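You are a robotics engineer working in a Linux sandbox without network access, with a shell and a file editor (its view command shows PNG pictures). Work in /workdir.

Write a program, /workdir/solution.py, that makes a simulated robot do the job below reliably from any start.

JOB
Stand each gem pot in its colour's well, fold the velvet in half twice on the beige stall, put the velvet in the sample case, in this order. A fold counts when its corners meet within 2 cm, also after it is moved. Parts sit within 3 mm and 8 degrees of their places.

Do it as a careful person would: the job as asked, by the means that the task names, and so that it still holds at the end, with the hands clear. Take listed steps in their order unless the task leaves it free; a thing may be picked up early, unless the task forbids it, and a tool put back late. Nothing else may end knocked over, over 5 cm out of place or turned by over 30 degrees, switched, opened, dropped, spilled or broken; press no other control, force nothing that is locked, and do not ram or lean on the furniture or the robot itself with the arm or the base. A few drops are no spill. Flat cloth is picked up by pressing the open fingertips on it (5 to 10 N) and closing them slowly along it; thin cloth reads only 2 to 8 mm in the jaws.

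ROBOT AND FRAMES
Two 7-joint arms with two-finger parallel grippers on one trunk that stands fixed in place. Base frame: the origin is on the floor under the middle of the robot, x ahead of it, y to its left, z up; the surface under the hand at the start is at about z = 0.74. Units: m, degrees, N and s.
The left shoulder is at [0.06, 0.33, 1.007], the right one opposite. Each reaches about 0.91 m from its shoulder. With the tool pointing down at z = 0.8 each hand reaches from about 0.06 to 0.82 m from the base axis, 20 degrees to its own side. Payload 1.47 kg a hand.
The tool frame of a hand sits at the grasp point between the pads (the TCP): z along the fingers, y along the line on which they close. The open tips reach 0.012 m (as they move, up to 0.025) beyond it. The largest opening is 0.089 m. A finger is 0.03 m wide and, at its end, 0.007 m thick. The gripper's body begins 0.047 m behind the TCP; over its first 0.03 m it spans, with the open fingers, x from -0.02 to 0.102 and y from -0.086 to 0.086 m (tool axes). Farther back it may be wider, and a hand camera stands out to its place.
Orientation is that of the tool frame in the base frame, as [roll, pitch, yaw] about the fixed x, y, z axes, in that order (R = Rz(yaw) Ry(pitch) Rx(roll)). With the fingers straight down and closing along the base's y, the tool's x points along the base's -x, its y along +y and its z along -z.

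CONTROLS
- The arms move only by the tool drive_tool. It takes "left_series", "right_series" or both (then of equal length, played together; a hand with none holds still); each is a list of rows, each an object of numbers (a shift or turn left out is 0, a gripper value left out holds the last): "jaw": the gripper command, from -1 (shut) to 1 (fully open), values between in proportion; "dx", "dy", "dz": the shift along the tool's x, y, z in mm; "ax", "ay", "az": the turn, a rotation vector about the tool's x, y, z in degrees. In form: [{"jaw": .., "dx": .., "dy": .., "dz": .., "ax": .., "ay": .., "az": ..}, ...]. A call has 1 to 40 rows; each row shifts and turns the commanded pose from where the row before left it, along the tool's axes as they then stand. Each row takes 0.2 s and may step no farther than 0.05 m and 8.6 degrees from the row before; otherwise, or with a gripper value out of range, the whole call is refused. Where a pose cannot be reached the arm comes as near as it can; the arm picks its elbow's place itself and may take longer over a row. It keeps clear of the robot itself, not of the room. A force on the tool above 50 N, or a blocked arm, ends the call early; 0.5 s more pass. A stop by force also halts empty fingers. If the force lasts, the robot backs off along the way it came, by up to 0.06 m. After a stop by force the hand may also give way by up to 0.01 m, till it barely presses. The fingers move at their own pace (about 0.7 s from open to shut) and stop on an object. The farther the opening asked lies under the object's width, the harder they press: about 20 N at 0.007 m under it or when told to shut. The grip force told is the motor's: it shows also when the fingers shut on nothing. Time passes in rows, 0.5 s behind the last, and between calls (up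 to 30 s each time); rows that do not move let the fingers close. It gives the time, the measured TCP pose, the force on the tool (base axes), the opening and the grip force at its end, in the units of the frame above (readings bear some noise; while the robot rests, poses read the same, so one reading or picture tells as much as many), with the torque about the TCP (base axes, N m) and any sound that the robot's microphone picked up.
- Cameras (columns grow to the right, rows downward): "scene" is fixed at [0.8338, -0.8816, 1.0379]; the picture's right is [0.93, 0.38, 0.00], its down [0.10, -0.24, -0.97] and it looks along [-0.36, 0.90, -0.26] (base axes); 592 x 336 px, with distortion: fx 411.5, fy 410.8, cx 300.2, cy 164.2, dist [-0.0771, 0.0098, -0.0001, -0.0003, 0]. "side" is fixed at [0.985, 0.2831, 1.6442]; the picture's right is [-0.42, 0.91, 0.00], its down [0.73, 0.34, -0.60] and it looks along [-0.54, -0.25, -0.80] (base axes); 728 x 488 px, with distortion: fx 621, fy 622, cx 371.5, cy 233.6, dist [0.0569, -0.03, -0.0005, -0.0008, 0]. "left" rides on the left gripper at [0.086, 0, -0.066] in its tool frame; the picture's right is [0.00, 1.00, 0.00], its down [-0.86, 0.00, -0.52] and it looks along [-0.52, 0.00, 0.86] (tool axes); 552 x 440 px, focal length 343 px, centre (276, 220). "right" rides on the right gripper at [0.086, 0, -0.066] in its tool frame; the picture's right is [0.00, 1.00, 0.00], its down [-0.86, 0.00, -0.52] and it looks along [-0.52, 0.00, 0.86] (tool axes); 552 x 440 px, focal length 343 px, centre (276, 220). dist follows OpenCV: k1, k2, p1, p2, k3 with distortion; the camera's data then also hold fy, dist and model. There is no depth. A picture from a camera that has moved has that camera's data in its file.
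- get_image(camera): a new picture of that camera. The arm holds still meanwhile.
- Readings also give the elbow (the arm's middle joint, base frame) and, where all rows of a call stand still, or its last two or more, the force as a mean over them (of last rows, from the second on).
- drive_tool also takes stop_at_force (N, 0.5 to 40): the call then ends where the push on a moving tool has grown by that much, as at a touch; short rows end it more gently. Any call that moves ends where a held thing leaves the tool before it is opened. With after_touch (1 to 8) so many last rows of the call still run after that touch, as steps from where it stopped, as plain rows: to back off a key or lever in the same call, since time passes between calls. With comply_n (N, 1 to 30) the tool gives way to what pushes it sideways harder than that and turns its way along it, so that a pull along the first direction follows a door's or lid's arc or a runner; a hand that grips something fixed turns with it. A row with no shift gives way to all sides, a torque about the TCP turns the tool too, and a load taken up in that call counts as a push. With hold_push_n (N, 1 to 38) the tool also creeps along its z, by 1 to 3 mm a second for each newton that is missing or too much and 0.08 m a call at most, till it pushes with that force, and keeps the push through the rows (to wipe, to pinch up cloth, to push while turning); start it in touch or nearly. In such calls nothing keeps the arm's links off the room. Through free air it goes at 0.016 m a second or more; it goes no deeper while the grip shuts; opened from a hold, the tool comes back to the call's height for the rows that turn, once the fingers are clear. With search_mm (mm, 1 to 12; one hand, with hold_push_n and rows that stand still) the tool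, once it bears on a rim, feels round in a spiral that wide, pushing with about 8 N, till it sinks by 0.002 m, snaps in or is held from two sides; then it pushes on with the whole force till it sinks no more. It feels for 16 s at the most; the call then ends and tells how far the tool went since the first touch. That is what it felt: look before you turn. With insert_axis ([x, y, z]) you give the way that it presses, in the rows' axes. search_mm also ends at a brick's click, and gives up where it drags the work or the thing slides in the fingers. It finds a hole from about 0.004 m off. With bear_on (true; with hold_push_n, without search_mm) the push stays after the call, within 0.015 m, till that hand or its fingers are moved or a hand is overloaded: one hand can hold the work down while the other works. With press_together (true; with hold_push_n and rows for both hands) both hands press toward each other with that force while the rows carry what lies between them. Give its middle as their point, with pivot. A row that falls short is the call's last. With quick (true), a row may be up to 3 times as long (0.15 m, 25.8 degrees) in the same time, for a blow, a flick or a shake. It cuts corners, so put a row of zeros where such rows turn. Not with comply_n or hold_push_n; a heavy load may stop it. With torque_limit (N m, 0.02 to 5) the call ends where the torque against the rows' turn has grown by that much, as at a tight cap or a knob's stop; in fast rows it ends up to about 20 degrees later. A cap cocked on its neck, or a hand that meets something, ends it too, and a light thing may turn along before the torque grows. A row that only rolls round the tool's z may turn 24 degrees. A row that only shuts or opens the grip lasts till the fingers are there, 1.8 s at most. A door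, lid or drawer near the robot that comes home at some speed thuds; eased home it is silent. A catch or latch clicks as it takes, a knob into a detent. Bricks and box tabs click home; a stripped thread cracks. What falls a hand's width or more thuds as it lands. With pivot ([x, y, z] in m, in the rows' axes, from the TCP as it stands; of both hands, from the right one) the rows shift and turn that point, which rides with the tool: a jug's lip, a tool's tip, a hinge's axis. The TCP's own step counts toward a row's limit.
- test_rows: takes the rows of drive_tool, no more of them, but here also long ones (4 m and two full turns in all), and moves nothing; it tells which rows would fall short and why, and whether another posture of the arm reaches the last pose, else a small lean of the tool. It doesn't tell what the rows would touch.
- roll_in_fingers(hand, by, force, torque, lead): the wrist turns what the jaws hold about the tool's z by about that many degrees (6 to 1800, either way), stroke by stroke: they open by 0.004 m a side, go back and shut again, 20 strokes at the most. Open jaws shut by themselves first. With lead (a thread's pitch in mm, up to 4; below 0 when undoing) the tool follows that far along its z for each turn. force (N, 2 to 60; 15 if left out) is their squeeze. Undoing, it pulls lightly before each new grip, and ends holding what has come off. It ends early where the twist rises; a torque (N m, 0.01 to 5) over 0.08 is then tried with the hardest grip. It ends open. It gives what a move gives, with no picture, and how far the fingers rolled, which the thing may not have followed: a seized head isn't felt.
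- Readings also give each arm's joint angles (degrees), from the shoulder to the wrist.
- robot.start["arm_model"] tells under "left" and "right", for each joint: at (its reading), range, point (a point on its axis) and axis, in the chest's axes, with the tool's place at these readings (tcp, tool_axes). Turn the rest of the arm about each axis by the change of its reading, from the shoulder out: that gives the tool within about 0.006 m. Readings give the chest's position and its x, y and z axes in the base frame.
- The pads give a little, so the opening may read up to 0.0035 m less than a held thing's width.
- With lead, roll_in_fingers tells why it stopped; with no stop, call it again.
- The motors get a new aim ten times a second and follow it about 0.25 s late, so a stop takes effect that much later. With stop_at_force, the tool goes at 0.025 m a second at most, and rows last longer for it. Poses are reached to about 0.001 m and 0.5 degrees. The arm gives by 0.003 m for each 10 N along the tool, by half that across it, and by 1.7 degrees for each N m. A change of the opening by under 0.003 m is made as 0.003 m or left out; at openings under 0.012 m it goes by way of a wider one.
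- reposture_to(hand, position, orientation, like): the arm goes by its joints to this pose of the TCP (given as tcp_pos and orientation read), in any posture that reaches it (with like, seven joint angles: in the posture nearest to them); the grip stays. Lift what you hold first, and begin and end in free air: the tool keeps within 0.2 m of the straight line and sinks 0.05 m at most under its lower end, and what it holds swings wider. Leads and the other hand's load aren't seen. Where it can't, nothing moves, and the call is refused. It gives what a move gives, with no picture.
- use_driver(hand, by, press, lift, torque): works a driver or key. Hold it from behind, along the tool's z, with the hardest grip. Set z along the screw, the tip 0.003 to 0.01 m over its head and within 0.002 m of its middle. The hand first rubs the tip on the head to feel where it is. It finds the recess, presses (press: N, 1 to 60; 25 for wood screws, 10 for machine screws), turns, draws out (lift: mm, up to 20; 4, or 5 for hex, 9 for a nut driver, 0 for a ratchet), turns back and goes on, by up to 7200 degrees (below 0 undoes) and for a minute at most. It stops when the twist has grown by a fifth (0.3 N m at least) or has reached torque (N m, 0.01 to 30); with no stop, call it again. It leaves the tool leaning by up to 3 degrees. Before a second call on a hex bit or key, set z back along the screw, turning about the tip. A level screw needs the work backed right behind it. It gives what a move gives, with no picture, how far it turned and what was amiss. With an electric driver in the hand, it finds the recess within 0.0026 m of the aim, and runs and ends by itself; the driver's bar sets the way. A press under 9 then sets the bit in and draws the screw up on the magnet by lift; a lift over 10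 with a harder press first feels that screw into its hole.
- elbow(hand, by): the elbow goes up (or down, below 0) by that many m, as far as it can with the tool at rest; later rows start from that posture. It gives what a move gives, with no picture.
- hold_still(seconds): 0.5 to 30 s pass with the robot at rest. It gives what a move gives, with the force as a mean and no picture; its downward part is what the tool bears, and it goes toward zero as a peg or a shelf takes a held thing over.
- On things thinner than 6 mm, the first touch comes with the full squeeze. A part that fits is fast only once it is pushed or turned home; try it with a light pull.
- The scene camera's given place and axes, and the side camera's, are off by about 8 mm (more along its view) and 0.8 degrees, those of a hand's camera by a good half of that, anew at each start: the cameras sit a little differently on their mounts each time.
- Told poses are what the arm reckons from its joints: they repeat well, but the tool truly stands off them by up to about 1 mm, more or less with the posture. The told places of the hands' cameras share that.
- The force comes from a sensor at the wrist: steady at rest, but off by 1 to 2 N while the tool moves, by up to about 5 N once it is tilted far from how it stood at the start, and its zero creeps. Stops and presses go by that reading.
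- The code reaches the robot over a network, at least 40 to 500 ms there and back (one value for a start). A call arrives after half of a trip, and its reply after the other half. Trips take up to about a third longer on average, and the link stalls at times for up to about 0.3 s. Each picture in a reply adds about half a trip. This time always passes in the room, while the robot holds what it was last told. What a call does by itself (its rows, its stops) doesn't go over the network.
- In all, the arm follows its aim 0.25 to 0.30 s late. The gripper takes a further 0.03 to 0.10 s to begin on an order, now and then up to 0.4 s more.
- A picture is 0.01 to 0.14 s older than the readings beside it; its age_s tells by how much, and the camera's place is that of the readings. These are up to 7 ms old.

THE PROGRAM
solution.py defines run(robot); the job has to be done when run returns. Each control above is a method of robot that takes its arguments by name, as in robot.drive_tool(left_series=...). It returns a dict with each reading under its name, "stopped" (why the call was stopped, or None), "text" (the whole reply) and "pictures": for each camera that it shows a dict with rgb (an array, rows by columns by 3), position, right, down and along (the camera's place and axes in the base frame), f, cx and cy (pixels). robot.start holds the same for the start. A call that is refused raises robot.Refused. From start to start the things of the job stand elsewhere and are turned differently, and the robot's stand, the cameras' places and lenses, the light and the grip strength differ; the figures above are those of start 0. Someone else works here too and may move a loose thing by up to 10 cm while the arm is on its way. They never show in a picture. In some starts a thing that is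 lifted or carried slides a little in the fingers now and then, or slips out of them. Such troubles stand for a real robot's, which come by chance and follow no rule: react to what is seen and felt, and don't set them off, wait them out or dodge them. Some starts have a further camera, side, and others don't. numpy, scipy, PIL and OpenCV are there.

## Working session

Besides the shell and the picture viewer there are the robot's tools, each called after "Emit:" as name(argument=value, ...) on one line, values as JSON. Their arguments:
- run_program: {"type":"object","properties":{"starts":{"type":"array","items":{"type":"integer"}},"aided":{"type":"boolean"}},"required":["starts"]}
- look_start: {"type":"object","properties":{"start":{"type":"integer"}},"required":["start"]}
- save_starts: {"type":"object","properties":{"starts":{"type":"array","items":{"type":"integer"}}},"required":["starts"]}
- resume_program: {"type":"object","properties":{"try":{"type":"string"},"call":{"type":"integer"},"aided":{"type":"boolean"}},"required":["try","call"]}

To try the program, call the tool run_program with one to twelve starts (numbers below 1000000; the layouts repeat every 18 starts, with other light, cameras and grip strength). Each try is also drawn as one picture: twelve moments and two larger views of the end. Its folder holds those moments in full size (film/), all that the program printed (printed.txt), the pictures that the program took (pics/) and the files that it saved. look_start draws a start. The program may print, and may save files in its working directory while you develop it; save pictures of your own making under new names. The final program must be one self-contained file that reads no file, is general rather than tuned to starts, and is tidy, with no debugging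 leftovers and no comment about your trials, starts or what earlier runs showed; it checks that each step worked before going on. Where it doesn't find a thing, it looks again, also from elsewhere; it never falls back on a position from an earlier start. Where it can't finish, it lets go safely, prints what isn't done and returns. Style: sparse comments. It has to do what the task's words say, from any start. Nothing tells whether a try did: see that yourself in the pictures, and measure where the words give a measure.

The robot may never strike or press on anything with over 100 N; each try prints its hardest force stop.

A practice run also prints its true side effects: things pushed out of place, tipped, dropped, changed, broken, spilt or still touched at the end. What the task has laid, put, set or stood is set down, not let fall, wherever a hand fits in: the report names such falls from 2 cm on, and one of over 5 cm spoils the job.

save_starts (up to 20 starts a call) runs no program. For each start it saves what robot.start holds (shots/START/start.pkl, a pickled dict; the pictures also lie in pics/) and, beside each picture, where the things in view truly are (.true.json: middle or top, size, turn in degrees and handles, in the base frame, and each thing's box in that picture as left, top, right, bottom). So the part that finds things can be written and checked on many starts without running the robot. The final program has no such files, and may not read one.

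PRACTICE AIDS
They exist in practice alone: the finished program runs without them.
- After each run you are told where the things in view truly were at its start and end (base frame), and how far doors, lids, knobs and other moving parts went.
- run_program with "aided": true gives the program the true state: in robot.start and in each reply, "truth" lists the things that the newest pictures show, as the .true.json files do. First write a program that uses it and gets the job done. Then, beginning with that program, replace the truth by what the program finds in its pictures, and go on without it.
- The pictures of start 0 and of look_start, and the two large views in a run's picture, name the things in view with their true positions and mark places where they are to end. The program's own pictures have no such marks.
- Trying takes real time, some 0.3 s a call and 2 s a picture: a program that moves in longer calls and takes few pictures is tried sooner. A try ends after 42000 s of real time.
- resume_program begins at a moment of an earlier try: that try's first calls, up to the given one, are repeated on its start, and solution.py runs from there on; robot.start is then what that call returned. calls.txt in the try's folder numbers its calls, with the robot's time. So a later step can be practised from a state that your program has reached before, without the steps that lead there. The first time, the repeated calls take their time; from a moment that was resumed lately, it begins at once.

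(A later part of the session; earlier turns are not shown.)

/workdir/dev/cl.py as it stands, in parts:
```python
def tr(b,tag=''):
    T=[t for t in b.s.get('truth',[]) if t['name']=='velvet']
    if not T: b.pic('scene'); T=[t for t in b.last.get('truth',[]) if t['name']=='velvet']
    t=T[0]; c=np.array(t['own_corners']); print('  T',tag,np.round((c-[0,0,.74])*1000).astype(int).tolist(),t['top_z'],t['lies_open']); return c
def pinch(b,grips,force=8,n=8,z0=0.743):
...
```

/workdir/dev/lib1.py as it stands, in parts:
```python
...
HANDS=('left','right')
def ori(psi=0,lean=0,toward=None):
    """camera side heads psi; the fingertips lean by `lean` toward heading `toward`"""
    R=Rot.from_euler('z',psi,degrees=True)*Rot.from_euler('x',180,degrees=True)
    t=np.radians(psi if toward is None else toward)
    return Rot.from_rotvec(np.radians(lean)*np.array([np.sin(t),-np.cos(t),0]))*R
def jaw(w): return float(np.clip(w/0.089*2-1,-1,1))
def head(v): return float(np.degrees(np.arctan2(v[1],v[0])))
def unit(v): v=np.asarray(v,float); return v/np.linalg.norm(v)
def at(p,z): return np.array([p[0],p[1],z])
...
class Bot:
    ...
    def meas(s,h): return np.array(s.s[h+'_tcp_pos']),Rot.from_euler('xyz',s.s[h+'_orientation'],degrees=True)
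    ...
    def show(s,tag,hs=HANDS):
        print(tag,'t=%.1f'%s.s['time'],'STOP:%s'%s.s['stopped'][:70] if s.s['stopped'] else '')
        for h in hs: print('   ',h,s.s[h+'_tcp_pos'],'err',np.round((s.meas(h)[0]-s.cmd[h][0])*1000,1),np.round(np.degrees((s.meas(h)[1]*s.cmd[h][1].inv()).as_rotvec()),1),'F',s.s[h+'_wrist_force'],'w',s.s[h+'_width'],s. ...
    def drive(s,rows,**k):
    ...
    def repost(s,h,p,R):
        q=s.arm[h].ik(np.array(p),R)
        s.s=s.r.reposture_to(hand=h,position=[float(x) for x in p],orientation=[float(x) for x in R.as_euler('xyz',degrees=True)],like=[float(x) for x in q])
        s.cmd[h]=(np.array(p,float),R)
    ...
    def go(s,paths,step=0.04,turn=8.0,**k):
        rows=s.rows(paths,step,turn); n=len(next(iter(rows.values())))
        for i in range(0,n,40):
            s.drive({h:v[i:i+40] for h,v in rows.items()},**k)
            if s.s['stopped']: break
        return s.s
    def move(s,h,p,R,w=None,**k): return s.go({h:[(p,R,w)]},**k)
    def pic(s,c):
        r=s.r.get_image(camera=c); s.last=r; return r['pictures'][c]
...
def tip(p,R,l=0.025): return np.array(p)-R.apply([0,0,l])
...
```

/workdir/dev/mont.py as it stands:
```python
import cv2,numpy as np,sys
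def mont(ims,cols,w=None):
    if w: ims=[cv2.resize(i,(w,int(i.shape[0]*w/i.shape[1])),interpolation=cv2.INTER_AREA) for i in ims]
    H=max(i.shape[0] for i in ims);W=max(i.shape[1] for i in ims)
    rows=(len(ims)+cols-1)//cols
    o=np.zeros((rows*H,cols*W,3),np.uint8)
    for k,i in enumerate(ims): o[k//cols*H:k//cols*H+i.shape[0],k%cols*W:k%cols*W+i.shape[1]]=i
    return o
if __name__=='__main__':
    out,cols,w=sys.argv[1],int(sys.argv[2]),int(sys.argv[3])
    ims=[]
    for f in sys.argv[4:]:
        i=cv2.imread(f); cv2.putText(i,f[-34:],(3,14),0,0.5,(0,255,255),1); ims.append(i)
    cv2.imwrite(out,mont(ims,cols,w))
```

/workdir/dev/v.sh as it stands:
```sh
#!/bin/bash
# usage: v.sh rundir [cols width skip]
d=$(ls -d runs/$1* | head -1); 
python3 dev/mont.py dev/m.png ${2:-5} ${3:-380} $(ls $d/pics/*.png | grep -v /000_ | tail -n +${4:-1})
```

View /workdir/dev/m.png

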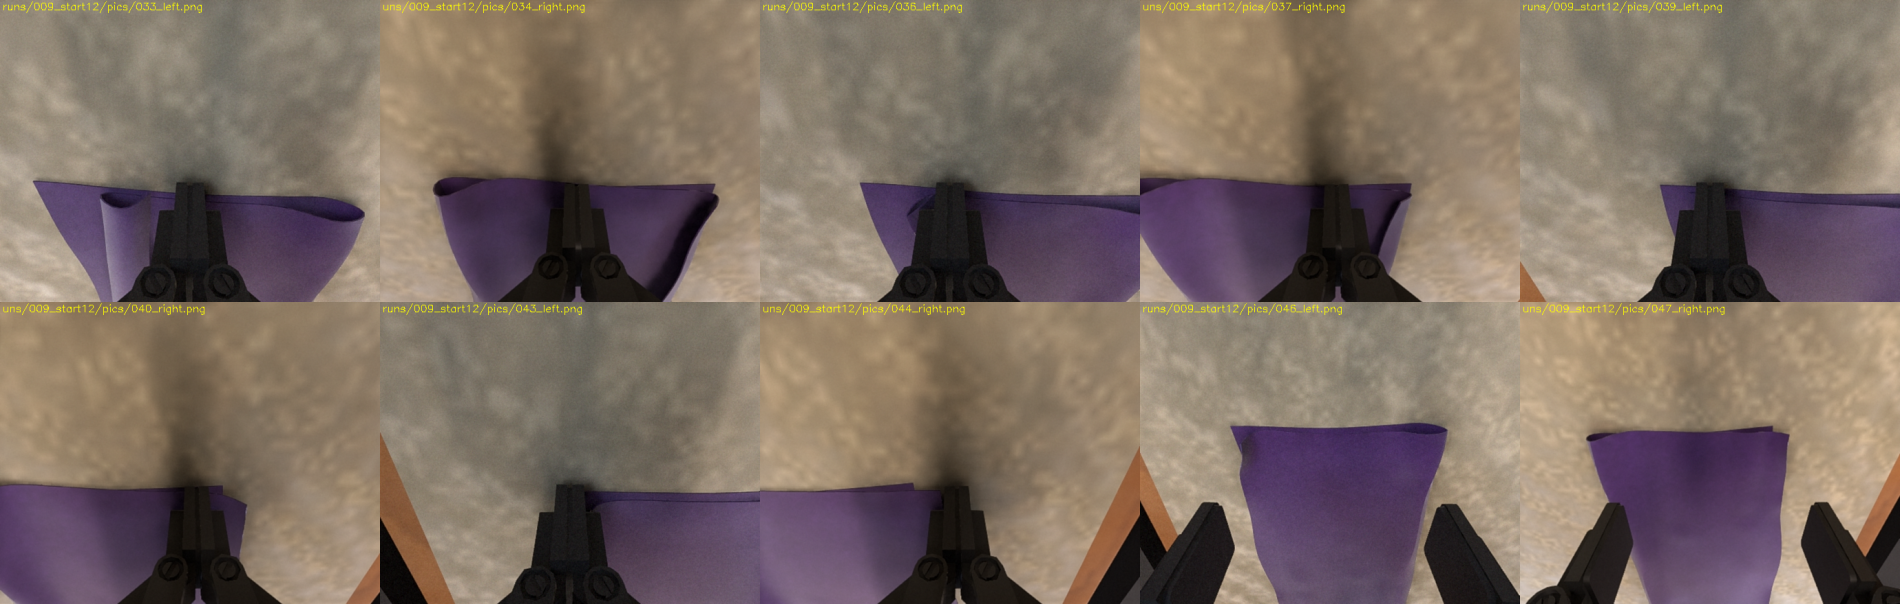

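```bash
cd /workdir; cat > dev/e7.py <<'E'
def run(robot):
    b=Bot(robot); t0=time.time()
    A,B,C,D=tr(b)
    v=unit(A-B); u=np.array([-v[1],v[0],0]); n=0.012
    t={'left':A-n*v,'right':B+n*v}; R={'left':ori(head(v)),'right':ori(head(-v))}
    b.go({h:[(at(t[h]-0.075*u,0.80),R[h],0.0)] for h in HANDS})
    z=0.7715
    b.go({h:[(at(t[h]-0.075*u,z),R[h],0.0)] for h in HANDS},step=0.01); b.show('low')
    for s in (-0.04,-0.03,-0.02,-0.01,0,0.02):
        b.go({h:[(at(t[h]+s*u,z),R[h],0.0)] for h in HANDS},step=0.008); tr(b,s)
    b.go({h:[(at(t[h]+0.02*u,0.80),R[h],0.0)] for h in HANDS},step=0.03); tr(b)
    for i in range(3):
        b.s=robot.hold_still(seconds=8); A,B,C,D=tr(b,'wait')
    print(time.time()-t0)
    t={'left':D-n*v,'right':C+n*v}
    b.go({h:[(at(t[h]-0.006*u,0.80),R[h],0.0),(at(t[h]-0.006*u,0.769),R[h],0.0)] for h in HANDS},step=0.01)
    b.drive({h:[{}]*15 for h in HANDS},hold_push_n=12); tr(b,'pressed'); b.show('p')
    b.drive({h:[{'dz':-10}]*4 for h in HANDS}); tr(b,'after')
    b.s=robot.hold_still(seconds=5); A,B,C,D=tr(b,'wait')
E
cat dev/lib1.py dev/cl.py dev/e7.py > solution.py
```

```text
(no output)
```

Emit:
resume_program(try="008_start12", call=22, aided=true)

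```text
start 12: the program ran to its end; ended at 92 s after 16 calls; force stops 0; side effects: none; picture: runs/010_start12/film.png
truly, at the start (base frame, m): red gem pot middle [0.531, -0.157, 0.757], turned -53.0 degrees; yellow gem pot middle [0.364, -0.097, 0.757], turned -3.0 degrees; green gem pot middle [0.422, -0.102, 0.757], turned 77.0 degrees; blue gem pot middle [0.418, -0.191, 0.757], turned 154.0 degrees; black gem pot middle [0.568, -0.096, 0.757], turned -64.0 degrees; velvet middle [0.459, 0.165, 0.74], its own corners [[0.295, 0.335, 0.741], [0.292, 0.011, 0.741], [0.615, 0.002, 0.742], [0.618, 0.325, 0.741]], 100% lying open; beige stall top [0.535, -0.04, 0.74], turned -90.0 degrees; sample case top [0.43, -0.355, 0.746], turned -90.0 degrees; sample case middle [0.398, -0.355, 0.755], turned -90.0 degrees; bracelet roll middle [0.82, -0.04, 0.776], turned -91.0 degrees
truly, at the end (base frame, m): red gem pot middle [0.531, -0.157, 0.757], turned -53.0 degrees; yellow gem pot middle [0.364, -0.097, 0.757], turned -3.0 degrees; green gem pot middle [0.422, -0.102, 0.757], turned 77.0 degrees; blue gem pot middle [0.418, -0.191, 0.757], turned 154.0 degrees; black gem pot middle [0.568, -0.096, 0.757], turned -64.0 degrees; velvet middle [0.384, 0.173, 0.742], its own corners [[0.309, 0.337, 0.741], [0.315, 0.015, 0.741], [0.302, 0.018, 0.749], [0.314, 0.336, 0.754]], 54% lying open; beige stall top [0.535, -0.04, 0.74], turned -90.0 degrees; sample case top [0.43, -0.355, 0.746], turned -90.0 degrees; sample case middle [0.398, -0.355, 0.755], turned -90.0 degrees
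  T  [[308, 337, 1], [315, 14, 1], [321, 16, 15], [363, 333, 2]] 0.761 0.49
low t=46.0 
    left [0.3828, 0.3267, 0.7711] err [-0.4  0.1 -0.4] [-0.1  0.2 -0.1] F [0.4, 0.0, -0.2] w 0.0 18.6 [  2.  -2.  -2. 159.   0.  24.  92.]
    right [0.3894, 0.0265, 0.771] err [-0.3 -1.1 -0.5] [-0.2  0.2 -0. ] F [0.1, 0.0, 0.0] w 0.0 18.5 [ 90.  30. -44. 123.  33.  39. 113.]
  T -0.04 [[308, 337, 1], [315, 14, 1], [307, 18, 15], [340, 328, 10]] 0.758 0.53
  T -0.03 [[308, 337, 1], [315, 14, 1], [303, 18, 11], [317, 335, 16]] 0.758 0.54
  T -0.02 [[308, 337, 1], [315, 14, 1], [303, 18, 11], [316, 336, 16]] 0.758 0.54
  T -0.01 [[308, 337, 1], [315, 14, 1], [303, 18, 11], [309, 337, 7]] 0.758 0.54
  T 0 [[308, 337, 1], [315, 14, 1], [303, 18, 11], [308, 337, 6]] 0.758 0.54
  T 0.02 [[308, 337, 1], [315, 14, 1], [301, 18, 6], [314, 336, 14]] 0.758 0.54
  T  [[308, 337, 1], [315, 14, 1], [303, 18, 11], [314, 336, 14]] 0.758 0.54
  T wait [[308, 337, 1], [315, 14, 1], [303, 18, 11], [314, 336, 14]] 0.758 0.54
  T wait [[308, 337, 1], [315, 14, 1], [303, 18, 11], [314, 336, 14]] 0.758 0.54
  T wait [[308, 337, 1], [315, 14, 1], [303, 18, 11], [314, 336, 14]] 0.758 0.54
46.938631772994995
  T pressed [[311, 337, 0], [316, 16, 0], [301, 20, 0], [311, 337, 1]] 0.758 0.54
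p t=85.2 
    left [0.3223, 0.3236, 0.7663] err [0. 0. 0.] [0. 0. 0.] F [1.3, 0.2, 4.6] w 0.0 18.3 [  2. -12.  -0. 171.   0.  21.  92.]
    right [0.3098, 0.0313, 0.7658] err [0. 0. 0.] [0. 0. 0.] F [-1.5, -1.7, 12.8] w 0.0 19.2 [103.  23. -46. 134.  31.  33. 122.]
  T after [[309, 337, 1], [315, 15, 1], [302, 18, 9], [314, 336, 14]] 0.758 0.54
  T wait [[309, 337, 1], [315, 15, 1], [302, 18, 9], [314, 336, 14]] 0.758 0.54
```

```bash
cd /workdir; tail -3 runs/010_start12/calls.txt; cat > dev/e8.py <<'E'
def run(robot):
    b=Bot(robot); t0=time.time()
    A,B,C,D=tr(b)
    b.drive({h:[{'dz':-20}]*3 for h in HANDS})
    b.repost('right',[0.52,-0.04,0.88],ori(-60,20,120)); b.drive({'right':[{'jaw':1}]})
    u=unit(B-A); v=np.array([-u[1],u[0],0]); w=0.04; m=w/2+0.002; n=0.07
    g=A+m*u+n*v; psi=head(v); h='left'
    b.repost(h,at(g,0.83),ori(psi))
    pinch(b,{h:(g,ori(psi),w)},z0=0.744)
    b.pic('left'); b.pic('right'); A,B,C,D=tr(b)
    t=B-(m+0.012)*u+n*v
    def pt(s):
        R=ori(psi,30*s,head(-u))
        return tip(at(g+(t-g)*s,0.754+0.11*np.sin(np.pi*s)),R),R
    for a,c in ((0,.25),(.25,.5),(.5,1)):
        b.go({h:[pt(s) for s in np.linspace(a,c,13)[1:]]}); b.pic('left'); b.pic('right'); tr(b)
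    b.go({h:[(pt(1)[0]+[0,0,x/2*np.sin(np.radians(30))],pt(1)[1],x) for x in np.linspace(0.015,0.06,5)]})
    b.go({h:[(b.cmd[h][0]-b.cmd[h][1].apply([0,0,0.08]),b.cmd[h][1])]},step=0.02); b.pic('left'); b.pic('right'); tr(b)
E
cat dev/lib1.py dev/cl.py dev/e8.py > solution.py
```

```text
36 85.2 s drive_tool
37 86.6 s drive_tool
38 92.2 s hold_still
```

Emit:
resume_program(try="010_start12", call=31, aided=true)

```text
start 12: the program ran to its end; ended at 95 s after 27 calls; force stops 0; side effects: none; picture: runs/011_start12/film.png
truly, at the start (base frame, m): red gem pot middle [0.531, -0.157, 0.757], turned -53.0 degrees; yellow gem pot middle [0.364, -0.097, 0.757], turned -3.0 degrees; green gem pot middle [0.422, -0.102, 0.757], turned 77.0 degrees; blue gem pot middle [0.418, -0.191, 0.757], turned 154.0 degrees; black gem pot middle [0.568, -0.096, 0.757], turned -64.0 degrees; velvet middle [0.459, 0.165, 0.74], its own corners [[0.295, 0.335, 0.741], [0.292, 0.011, 0.741], [0.615, 0.002, 0.742], [0.618, 0.325, 0.741]], 100% lying open; beige stall top [0.535, -0.04, 0.74], turned -90.0 degrees; sample case top [0.43, -0.355, 0.746], turned -90.0 degrees; sample case middle [0.398, -0.355, 0.755], turned -90.0 degrees; bracelet roll middle [0.82, -0.04, 0.776], turned -91.0 degrees
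truly, at the end (base frame, m): red gem pot middle [0.531, -0.157, 0.757], turned -53.0 degrees; yellow gem pot middle [0.364, -0.097, 0.757], turned -3.0 degrees; green gem pot middle [0.422, -0.102, 0.757], turned 77.0 degrees; blue gem pot middle [0.418, -0.191, 0.757], turned 154.0 degrees; black gem pot middle [0.568, -0.096, 0.757], turned -64.0 degrees; velvet middle [0.387, 0.106, 0.745], its own corners [[0.325, 0.026, 0.756], [0.317, 0.03, 0.741], [0.302, 0.034, 0.743], [0.325, 0.018, 0.741]], 27% lying open; beige stall top [0.535, -0.04, 0.74], turned -90.0 degrees; sample case top [0.43, -0.355, 0.746], turned -90.0 degrees; bracelet roll middle [0.82, -0.04, 0.776], turned -91.0 degrees; sample case middle [0.398, -0.355, 0.755], turned -90.0 degrees
  T  [[308, 337, 1], [315, 14, 1], [303, 18, 11], [314, 336, 14]] 0.758 0.54
  bal left -1.03  bal left -0.97  bal left -0.42  bal left -0.42 widths [0.0061]
  T  [[326, 344, 1], [317, 30, 1], [305, 34, 11], [338, 333, 38]] 0.778 0.5
  T  [[335, 285, 90], [317, 30, 1], [305, 34, 11], [340, 249, 121]] 0.861 0.4
  T  [[327, 218, 124], [317, 30, 1], [305, 34, 11], [332, 189, 155]] 0.895 0.3
  T  [[326, 88, 18], [317, 30, 1], [302, 34, 4], [336, 57, 45]] 0.799 0.27
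  T  [[325, 26, 16], [317, 30, 1], [302, 34, 3], [325, 18, 1]] 0.775 0.27
```

```bash
cd /workdir; dev/v.sh $(ls runs | tail -1) 5 380
```

```text
(no output)
```

View /workdir/dev/m.png

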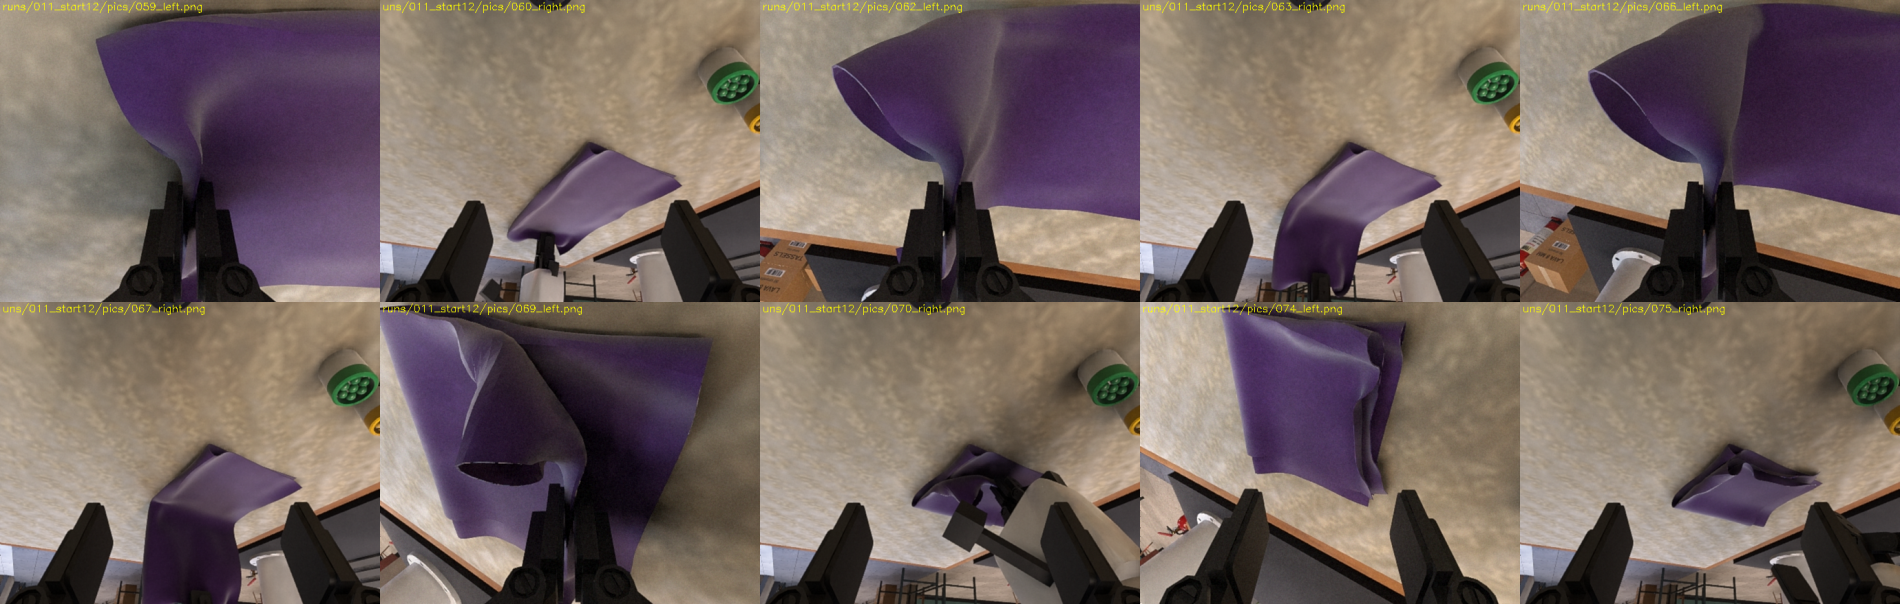

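```bash
cd /workdir; tail -3 runs/011_start12/calls.txt; cat > dev/e9.py <<'E'
def run(robot):
    b=Bot(robot)
    A,B,C,D=tr(b)
    b.repost('left',[0.45,0.25,0.95],ori(90,20,-90)); b.drive({'left':[{'jaw':1}]})
    h='right'; g=np.array([0.385,0.095,0]); R=ori(0); w=0.06
    b.repost(h,at(g,0.85),R)
    pinch(b,{h:(g,R,w)},z0=0.746)
    b.pic('left'); b.pic('right'); tr(b)
    b.move(h,at(g,0.92),R,step=0.015); b.pic('left'); b.pic('right'); tr(b)
    t=np.array([0.43,-0.355,0])
    b.move(h,at(t,0.92),R,step=0.025); b.pic('scene')
    b.move(h,at(t,0.775),R,step=0.01); b.pic('scene'); b.pic('right'); tr(b)
    b.drive({h:[{'jaw':jaw(x)} for x in np.linspace(0.02,0.07,5)]})
    b.move(h,at(t,0.9),R,0.089,step=0.02); b.pic('scene'); b.pic('right'); tr(b)
E
cat dev/lib1.py dev/cl.py dev/e9.py > solution.py
```

```text
56 94.5 s drive_tool
57 94.6 s get_image
58 94.7 s get_image
```

Emit:
resume_program(try="011_start12", call=56, aided=true)

```text
start 12: the program ran to its end; ended at 130 s after 24 calls; force stops 0; side effects: none; picture: runs/012_start12/film.png
truly, at the start (base frame, m): red gem pot middle [0.531, -0.157, 0.757], turned -53.0 degrees; yellow gem pot middle [0.364, -0.097, 0.757], turned -3.0 degrees; green gem pot middle [0.422, -0.102, 0.757], turned 77.0 degrees; blue gem pot middle [0.418, -0.191, 0.757], turned 154.0 degrees; black gem pot middle [0.568, -0.096, 0.757], turned -64.0 degrees; velvet middle [0.459, 0.165, 0.74], its own corners [[0.295, 0.335, 0.741], [0.292, 0.011, 0.741], [0.615, 0.002, 0.742], [0.618, 0.325, 0.741]], 100% lying open; beige stall top [0.535, -0.04, 0.74], turned -90.0 degrees; sample case top [0.43, -0.355, 0.746], turned -90.0 degrees; sample case middle [0.398, -0.355, 0.755],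 turned -90.0 degrees; bracelet roll middle [0.82, -0.04, 0.776], turned -91.0 degrees
truly, at the end (base frame, m): red gem pot middle [0.531, -0.157, 0.757], turned -53.0 degrees; yellow gem pot middle [0.364, -0.097, 0.757], turned -3.0 degrees; green gem pot middle [0.422, -0.102, 0.757], turned 77.0 degrees; blue gem pot middle [0.418, -0.191, 0.757], turned 154.0 degrees; black gem pot middle [0.568, -0.096, 0.757], turned -64.0 degrees; velvet middle [0.435, -0.363, 0.759], its own corners [[0.372, -0.418, 0.756], [0.37, -0.385, 0.747], [0.357, -0.422, 0.748], [0.382, -0.431, 0.747]], 18% lying open; beige stall top [0.535, -0.04, 0.74], turned -90.0 degrees; sample case top [0.43, -0.355, 0.746], turned -90.0 degrees; sample case middle [0.398, -0.355, 0.755], turned -90.0 degrees; bracelet roll middle [0.82, -0.43, 0.776], turned -89.0 degrees; bracelet roll middle [0.82, 0.35, 0.776], turned -89.0 degrees
  T  [[325, 26, 16], [317, 30, 1], [302, 34, 3], [325, 18, 1]] 0.775 0.27
  bal right -0.83  bal right -0.68  bal right -0.27 widths [0.0056]
  T  [[333, 46, 9], [324, 42, 1], [310, 42, 8], [336, 32, 1]] 0.784 0.19
  T  [[327, 60, 122], [321, 81, 96], [309, 72, 100], [334, 73, 96]] 0.917 0.1
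  T  [[382, -401, 38], [370, -389, 7], [358, -406, 8], [388, -411, 7]] 0.792 0.15
  T  [[372, -418, 16], [370, -385, 7], [357, -422, 8], [382, -431, 7]] 0.792 0.18
```

```bash
cd /workdir; dev/v.sh $(ls runs | tail -1) 5 380
```

```text
(no output)
```

View /workdir/dev/m.png

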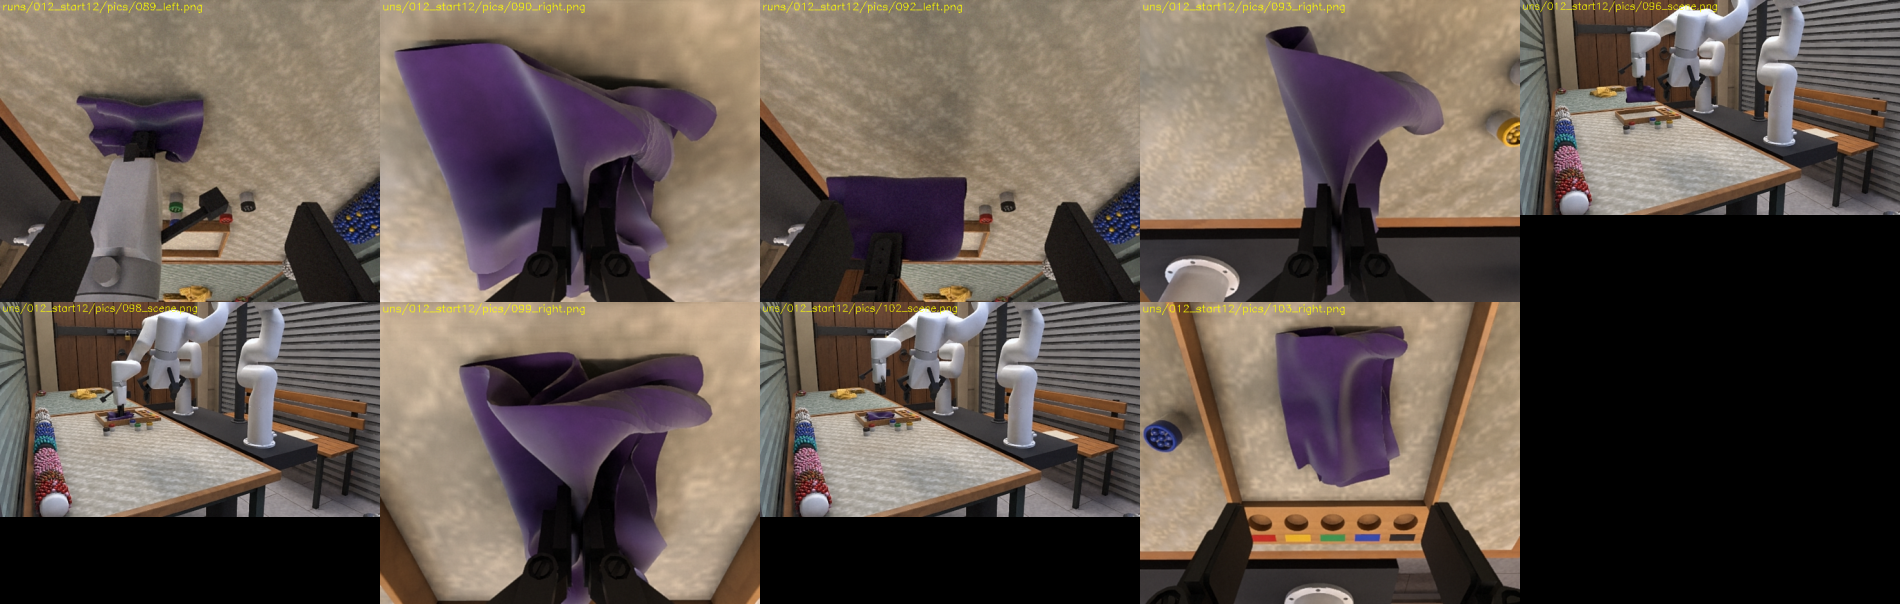

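```bash
cd /workdir; cat > dev/e9.py <<'E'
def run(robot):
    b=Bot(robot)
    A,B,C,D=tr(b)
    b.repost('left',[0.56,0.24,0.90],ori(35,20,-145)); b.drive({'left':[{'jaw':1}]}); b.pic('left')
    h='right'; R=ori(0); w=0.06; g=np.array([0.385,0.185-0.03+w/2,0])
    b.repost(h,at(g,0.85),R); b.pic('right')
    b.go({h:[(at(g,0.80),R,w)]}); b.go({h:[(at(g,0.771),R,w)]},step=0.006)
    b.drive({h:[{}]*6},hold_push_n=6); b.show('press',[h]); b.pic('right'); tr(b)
    n=10
    b.drive({h:[{'jaw':jaw(x),'dy':w/2/n*1000} for x in np.linspace(w,0,n+1)[1:]]+[{}]*2},hold_push_n=6); b.show('shut',[h])
    b.drive({h:[{'dz':-4}]*2+[{}]*2}); b.cmd[h]=b.meas(h); g=b.cmd[h][0]
    b.pic('left'); b.pic('right'); tr(b)
    b.move(h,at(g-[0,0.1,0],0.96),R,step=0.02); b.pic('left'); b.pic('right'); tr(b); b.show('up',[h])
    t=np.array([0.43,-0.355,0])
    b.move(h,at(t-[0,0.1,0],0.96),R,step=0.03); b.pic('scene')
    b.go({h:[(at(t+[0,y,0],z),R) for y,z in ((-0.09,0.92),(-0.04,0.90),(0.02,0.85))]},step=0.015); b.pic('right'); tr(b)
    b.go({h:[(at(t+[0,y,0],z),R) for y,z in ((0.045,0.81),(0.055,0.778))]},step=0.015); b.pic('right'); tr(b)
    b.drive({h:[{'jaw':jaw(x)} for x in np.linspace(0.02,0.07,5)]})
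    b.move(h,at(t+[0,0.055,0],0.9),R,0.089,step=0.02); b.pic('scene'); b.pic('right'); tr(b)
E
cat dev/lib1.py dev/cl.py dev/e9.py > solution.py
```

```text
(no output)
```

Emit:
resume_program(try="011_start12", call=56, aided=true)

```text
start 12: the program ran to its end; ended at 126 s after 26 calls; force stops 0; side effects: none; picture: runs/013_start12/film.png
truly, at the start (base frame, m): red gem pot middle [0.531, -0.157, 0.757], turned -53.0 degrees; yellow gem pot middle [0.364, -0.097, 0.757], turned -3.0 degrees; green gem pot middle [0.422, -0.102, 0.757], turned 77.0 degrees; blue gem pot middle [0.418, -0.191, 0.757], turned 154.0 degrees; black gem pot middle [0.568, -0.096, 0.757], turned -64.0 degrees; velvet middle [0.459, 0.165, 0.74], its own corners [[0.295, 0.335, 0.741], [0.292, 0.011, 0.741], [0.615, 0.002, 0.742], [0.618, 0.325, 0.741]], 100% lying open; beige stall top [0.535, -0.04, 0.74], turned -90.0 degrees; sample case top [0.43, -0.355, 0.746], turned -90.0 degrees; sample case middle [0.398, -0.355, 0.755], turned -90.0 degrees; bracelet roll middle [0.82, -0.04, 0.776], turned -91.0 degrees
truly, at the end (base frame, m): red gem pot middle [0.531, -0.157, 0.757], turned -53.0 degrees; yellow gem pot middle [0.364, -0.097, 0.757], turned -3.0 degrees; green gem pot middle [0.422, -0.102, 0.757], turned 77.0 degrees; blue gem pot middle [0.418, -0.191, 0.757], turned 154.0 degrees; black gem pot middle [0.568, -0.096, 0.757], turned -64.0 degrees; velvet middle [0.436, -0.356, 0.752], its own corners [[0.36, -0.436, 0.755], [0.367, -0.422, 0.747], [0.365, -0.44, 0.748], [0.395, -0.457, 0.747]], 27% lying open; beige stall top [0.535, -0.04, 0.74], turned -90.0 degrees; sample case top [0.43, -0.355, 0.746], turned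 -90.0 degrees; sample case middle [0.398, -0.355, 0.755], turned -90.0 degrees; bracelet roll middle [0.82, 0.35, 0.776], turned -89.0 degrees; bracelet roll middle [0.82, -0.04, 0.776], turned -91.0 degrees; bracelet roll middle [0.82, -0.43, 0.776], turned -89.0 degrees
  T  [[325, 26, 16], [317, 30, 1], [302, 34, 3], [325, 18, 1]] 0.775 0.27
press t=103.7 
    right [0.3853, 0.1859, 0.7629] err [0. 0. 0.] [0. 0. 0.] F [-1.4, -1.2, 6.0] w 0.0605 2.1 [58. 42. -0. 92. -0. 46. 58.]
  T  [[325, 27, 16], [317, 31, 1], [302, 34, 3], [325, 18, 1]] 0.775 0.27
shut t=106.8 
    right [0.3857, 0.1578, 0.767] err [0. 0. 0.] [0. 0. 0.] F [-1.0, 1.2, 6.2] w 0.0029 23.8 [ 56.  37.   0. 100.  -0.  43.  56.]
  T  [[320, 26, 14], [318, 25, 1], [303, 28, 3], [325, 12, 1]] 0.775 0.24
  T  [[310, 33, 74], [329, 55, 48], [327, 45, 48], [346, 46, 43]] 0.955 0.1
up t=111.3 
    right [0.3852, 0.0542, 0.9592] err [ 0.1 -0.9 -0.8] [-0.1  0.4 -0.3] F [-0.5, 0.0, -0.5] w 0.0029 23.6 [ 51.   7.  -1. 110.   0.  64.  50.]
  T  [[355, -414, 9], [368, -422, 7], [363, -429, 7], [387, -444, 7]] 0.846 0.19
  T  [[358, -424, 16], [368, -422, 7], [363, -434, 7], [391, -448, 7]] 0.781 0.25
  T  [[360, -436, 15], [367, -422, 7], [365, -440, 8], [395, -457, 7]] 0.784 0.27
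```

```bash
cd /workdir; dev/v.sh $(ls runs | tail -1) 6 320
```

```text
(no output)
```

View /workdir/dev/m.png

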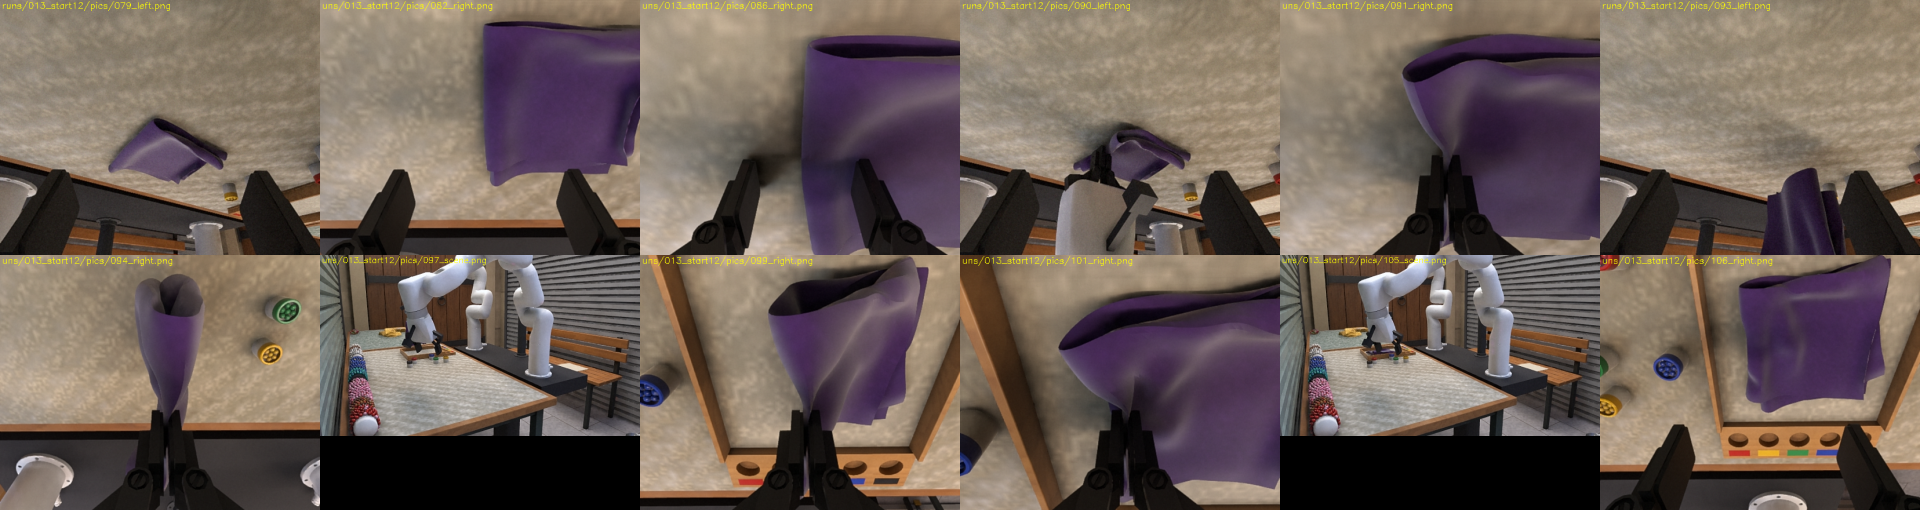

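```bash
cd /workdir; cat > dev/cl.py <<'E'
import itertools
Z=0.74
def ext(w): return 0.055*np.sqrt(1-((w/2-0.0085)/0.055)**2)-0.0292
def tr(b,tag=''):
    T=[t for t in b.s.get('truth',[]) if t['name']=='velvet']
    for c in ('scene','right','left'):
        if not T: b.pic(c); T=[t for t in b.last.get('truth',[]) if t['name']=='velvet']
    t=T[0]; c=np.array(t['own_corners']); b.mid=np.array(t['centre'])
    d=lambda i,j:int(np.linalg.norm(c[i]-c[j])*1000+.5)
    sp=max(d(i,j) for i,j in itertools.combinations(range(4),2))
    if tag is not None: print('  T',tag,str(np.round((c-[0,0,.74])*1000).astype(int).tolist()).replace(' ',''),t['top_z'],t['lies_open'],'spread %d'%sp if sp<100 else '')
    return c
def flat(v): return unit(at(v,0))
def left_of(u): return np.array([-u[1],u[0],0])
def press(b,grips,force=8,z0=0.003,balance=True):
    b.go({h:[(tip(at(p,Z+z0+.04),R,ext(w)),R,w),(tip(at(p,Z+z0+.012),R,ext(w)),R,w),(tip(at(p,Z+z0+.012),R,ext(w)),R,w)] for h,(p,R,w) in grips.items()},step=0.03)
    M0={h:np.array(b.s[h+'_moment']) for h in grips}
    for h in grips: b.cmd[h]=b.meas(h)
    b.go({h:[(tip(at(p,Z+z0),R,ext(w)),R,w)] for h,(p,R,w) in grips.items()},step=0.006)
    turn={h:0. for h in grips}
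    for it in range(4):
        b.drive({h:[{'ax':turn[h]/2}]*2+[{}]*4 for h in grips},hold_push_n=force)
        for h,(p,R,w) in grips.items():
            k=(np.array(b.s[h+'_moment'])-M0[h])@R.apply([1,0,0])/(force*(w/2+0.003))
            turn[h]=float(0.8*np.clip(k,-1,1)) if abs(k)>0.45 and balance else 0.
        if not any(turn.values()): break
def pinch(b,grips,force=8,n=8,z0=0.003,balance=True):
    press(b,grips,force,z0,balance)
    b.drive({h:[{'jaw':jaw(x)} for x in np.r_[np.linspace(g[2],0,n),0,0]] for h,g in grips.items()},hold_push_n=force)
    b.drive({h:[{'dz':-4}]*2+[{}]*2 for h in grips})
    for h in grips: b.cmd[h]=b.meas(h)
    print('  widths',[b.s[h+'_width'] for h in grips])
def slide(b,goal):
    c=tr(b,'before'); mid=at(c.mean(0),0); A,B,C,D=c
    ang=head(C+D-A-B+Rot.from_euler('z',-90,degrees=True).apply(A+D-B-C))
    d=at(goal,0)-mid; g=mid+0.08*unit(d); turn=Rot.from_euler('z',-ang,degrees=True)
    psi=(head(d)+90)%180-90; w=0.085; h='left'
    b.repost(h,at(g,0.83),ori(psi))
    press(b,{h:(g,ori(psi),w)},6)
    z=b.cmd[h][0][2]
    b.go({h:[(at(at(goal,0)+turn.apply(g-mid),z),turn*b.cmd[h][1])]},step=0.01,turn=2,hold_push_n=6)
    b.drive({h:[{'dz':-15}]*4+[{}]}); b.cmd[h]=b.meas(h); tr(b,'slid')
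def brush(b,ends,R,u,z=0.006,back=0.075,on=0.012):
    b.go({h:[(at(b.cmd[h][0],0.805),R[h]),(at(ends[h]-back*u,0.805),R[h],0.0),(at(ends[h]-back*u,0.80),R[h],0.0)] for h in ends},step=0.02)
    b.go({h:[(at(ends[h]-back*u,Z+0.0255+z),R[h]),(at(ends[h]+on*u,Z+0.0255+z),R[h])] for h in ends},step=0.008)
    b.go({h:[(at(ends[h]+on*u,0.80),R[h]),(at(ends[h],0.83),R[h],0.089)] for h in ends},step=0.02)
def fold1(b,n={'left':0.025,'right':0.025},w=0.04,e=0.002):
    A,B,C,D=tr(b,None)
    v=flat(D-C); u=left_of(v); m=w/2+e; sg={'left':1,'right':-1}
    g={h:c+m*u-sg[h]*n[h]*v for h,c in (('left',D),('right',C))}
    R={h:ori(head(sg[h]*v)) for h in HANDS}
    for h in HANDS: b.repost(h,at(g[h],0.83),R[h])
    pinch(b,{h:(g[h],R[h],w) for h in HANDS})
    def pt(h,s): return tip(at(g[h]+(t[h]-g[h])*s,0.752+0.11*np.sin(np.pi*s)),R[h]),R[h]
    for a,c in ((0,.75),(.75,1)):
        A,B,C,D=tr(b,None)
        t={h:c-0.038*u-sg[h]*n[h]*v for h,c in (('left',A),('right',B))}
        b.go({h:[pt(h,s) for s in np.linspace(a,c,int((c-a)*28)+1)[1:]] for h in HANDS})
    b.drive({h:[{'jaw':jaw(x)} for x in np.linspace(0.015,0.06,5)] for h in HANDS}); tr(b,'open1')
    brush(b,{h:t[h]+0.038*u for h in HANDS},R,u); tr(b,'fold1')
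E
cat > dev/e10.py <<'E'
def run(robot):
    b=Bot(robot)
    slide(b,[0.55,0.12]); b.pic('side')
    fold1(b,{'left':0.027,'right':0.042}); b.pic('left'); b.pic('right'); b.pic('side')
E
cat dev/lib1.py dev/cl.py dev/e10.py > solution.py
```

```text
(no output)
```

Emit:
run_program(starts=[7], aided=true)

```text
start 7: the program ran to its end; ended at 48 s after 24 calls; force stops 0; side effects: none; picture: runs/014_start7/film.png
truly, at the start (base frame, m): red gem pot middle [0.553, -0.074, 0.757], turned -138.0 degrees; yellow gem pot middle [0.466, -0.109, 0.757], turned 13.0 degrees; green gem pot middle [0.491, -0.2, 0.757], turned -8.0 degrees; blue gem pot middle [0.371, -0.101, 0.757], turned 75.0 degrees; black gem pot middle [0.612, -0.198, 0.757], turned -77.0 degrees; velvet middle [0.481, 0.211, 0.74], its own corners [[0.383, 0.426, 0.741], [0.272, 0.122, 0.741], [0.573, 0.006, 0.741], [0.684, 0.309, 0.741]], 100% lying open; beige stall top [0.585, -0.04, 0.74], turned -90.0 degrees; sample case top [0.48, -0.355, 0.746], turned -90.0 degrees; sample case middle [0.448, -0.355, 0.755], turned -90.0 degrees
truly, at the end (base frame, m): red gem pot middle [0.553, -0.074, 0.757], turned -138.0 degrees; yellow gem pot middle [0.466, -0.109, 0.757], turned 13.0 degrees; green gem pot middle [0.491, -0.2, 0.757], turned -8.0 degrees; blue gem pot middle [0.371, -0.101, 0.757], turned 75.0 degrees; black gem pot middle [0.612, -0.198, 0.757], turned -77.0 degrees; velvet middle [0.459, 0.145, 0.743], its own corners [[0.423, 0.309, 0.741], [0.404, -0.011, 0.741], [0.407, -0.001, 0.748], [0.439, 0.308, 0.746]], 47% lying open; beige stall top [0.585, -0.04, 0.74], turned -90.0 degrees; sample case top [0.48, -0.355, 0.746], turned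 -90.0 degrees; sample case middle [0.448, -0.355, 0.755], turned -90.0 degrees
  T before [[383,426,1],[272,122,1],[573,6,1],[684,309,1]] 0.742 1.0 
  T slid [[391,286,1],[389,-37,1],[712,-43,1],[709,280,1]] 0.741 1.0 
  widths [0.0016, 0.0016]
  T open1 [[425,309,1],[407,-10,1],[458,1,7],[488,307,4]] 0.761 0.44 
  T fold1 [[423,309,1],[404,-11,1],[407,-1,8],[439,308,6]] 0.757 0.47
```

```bash
cd /workdir; dev/v.sh $(ls runs | tail -1) 4 450
```

```text
(no output)
```

View /workdir/dev/m.png

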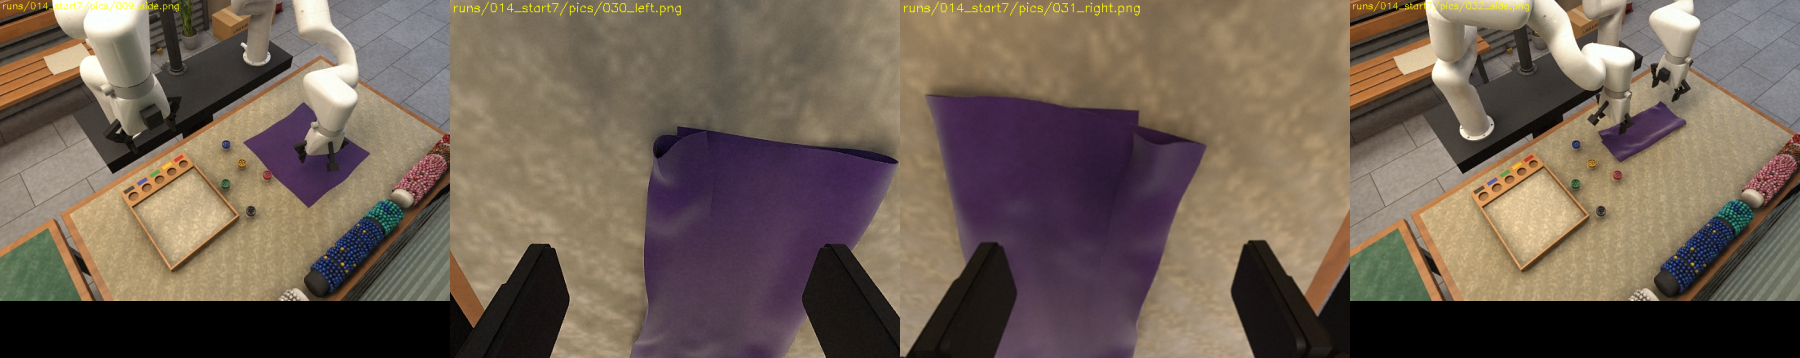

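```bash
cd /workdir; python3 - <<'E'
s=open('dev/cl.py').read()
s=s[:s.index('def fold1')]+'''
def arc(g,t,s,z1=0.010):
    D=np.linalg.norm((t-g)[:2]); r=0.03
    up=np.hypot(D/2,r)-np.hypot(D*(s-.5),r)
    return at(g+(t-g)*s,Z+0.008+(z1-0.008)*s+up)
def release(b,t,psi,lean,u,z1=0.010,W=0.05,sweep=0.045):
    paths={}
    for h in t:
        R=ori(psi[h],lean[h],head(-u)); sn=np.sin(np.radians(lean[h])); P=[]
        for w in (0.013,0.013): P.append((tip(at(t[h],Z+z1+sn*w/2),R,ext(w)),R,w))
        for w in np.linspace(0.02,W,6):
            p=at(t[h]+u*(w/2-0.004),Z+z1+sn*w/2); P.append((tip(p,R,ext(w)),R,w))
        for k in np.linspace(0,1,8)[1:]: P.append((tip(p+k*sweep*u,R,ext(W)),R,W))
        paths[h]=P
    b.go({h:P[:8] for h,P in paths.items()}); tr(b,'opened')
    b.go({h:P[8:] for h,P in paths.items()})
    b.go({h:[(b.cmd[h][0]+[0,0,.04],b.cmd[h][1]),(at(t[h],0.83),ori(psi[h]),0.089)] for h in t},step=0.02)
def fold1(b,n={'left':0.025,'right':0.025},w=0.04,e=0.002,lean={'left':0,'right':35}):
    A,B,C,D=tr(b,None)
    v=flat(D-C); u=left_of(v); m=w/2+e; sg={'left':1,'right':-1}
    g={h:c+m*u-sg[h]*n[h]*v for h,c in (('left',D),('right',C))}
    psi={h:head(sg[h]*v) for h in HANDS}
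    for h in HANDS: b.repost(h,at(g[h],0.83),ori(psi[h]))
    pinch(b,{h:(g[h],ori(psi[h]),w) for h in HANDS})
    def pt(h,s):
        R=ori(psi[h],lean[h]*max(0,2*s-1),head(-u)); return tip(arc(g[h],t[h],s),R),R
    for a,c in ((0,.75),(.75,1)):
        A,B,C,D=tr(b,'arc'); v=flat(A-B); u=left_of(v)
        t={h:c-0.038*u-sg[h]*n[h]*v for h,c in (('left',A),('right',B))}
        b.go({h:[pt(h,s) for s in np.linspace(a,c,int((c-a)*28)+1)[1:]] for h in HANDS})
    b.show('laid')
    release(b,t,psi,lean,u); tr(b,'fold1')
'''
open('dev/cl.py','w').write(s)
E
cat > dev/e10.py <<'E'
def run(robot):
    b=Bot(robot); rng=np.random.default_rng(int(robot.start['pictures']['scene']['rgb'].sum()))
    slide(b,[0.55,0.12])
    n={h:float(rng.choice([0.013,0.027,0.042])) for h in HANDS}; lean=dict(zip(HANDS,map(int,rng.permutation([0,35])))); print(n,lean)
    fold1(b,n,lean=lean); b.pic('left'); b.pic('right')
E
cat dev/lib1.py dev/cl.py dev/e10.py > solution.py
```

```text
(no output)
```

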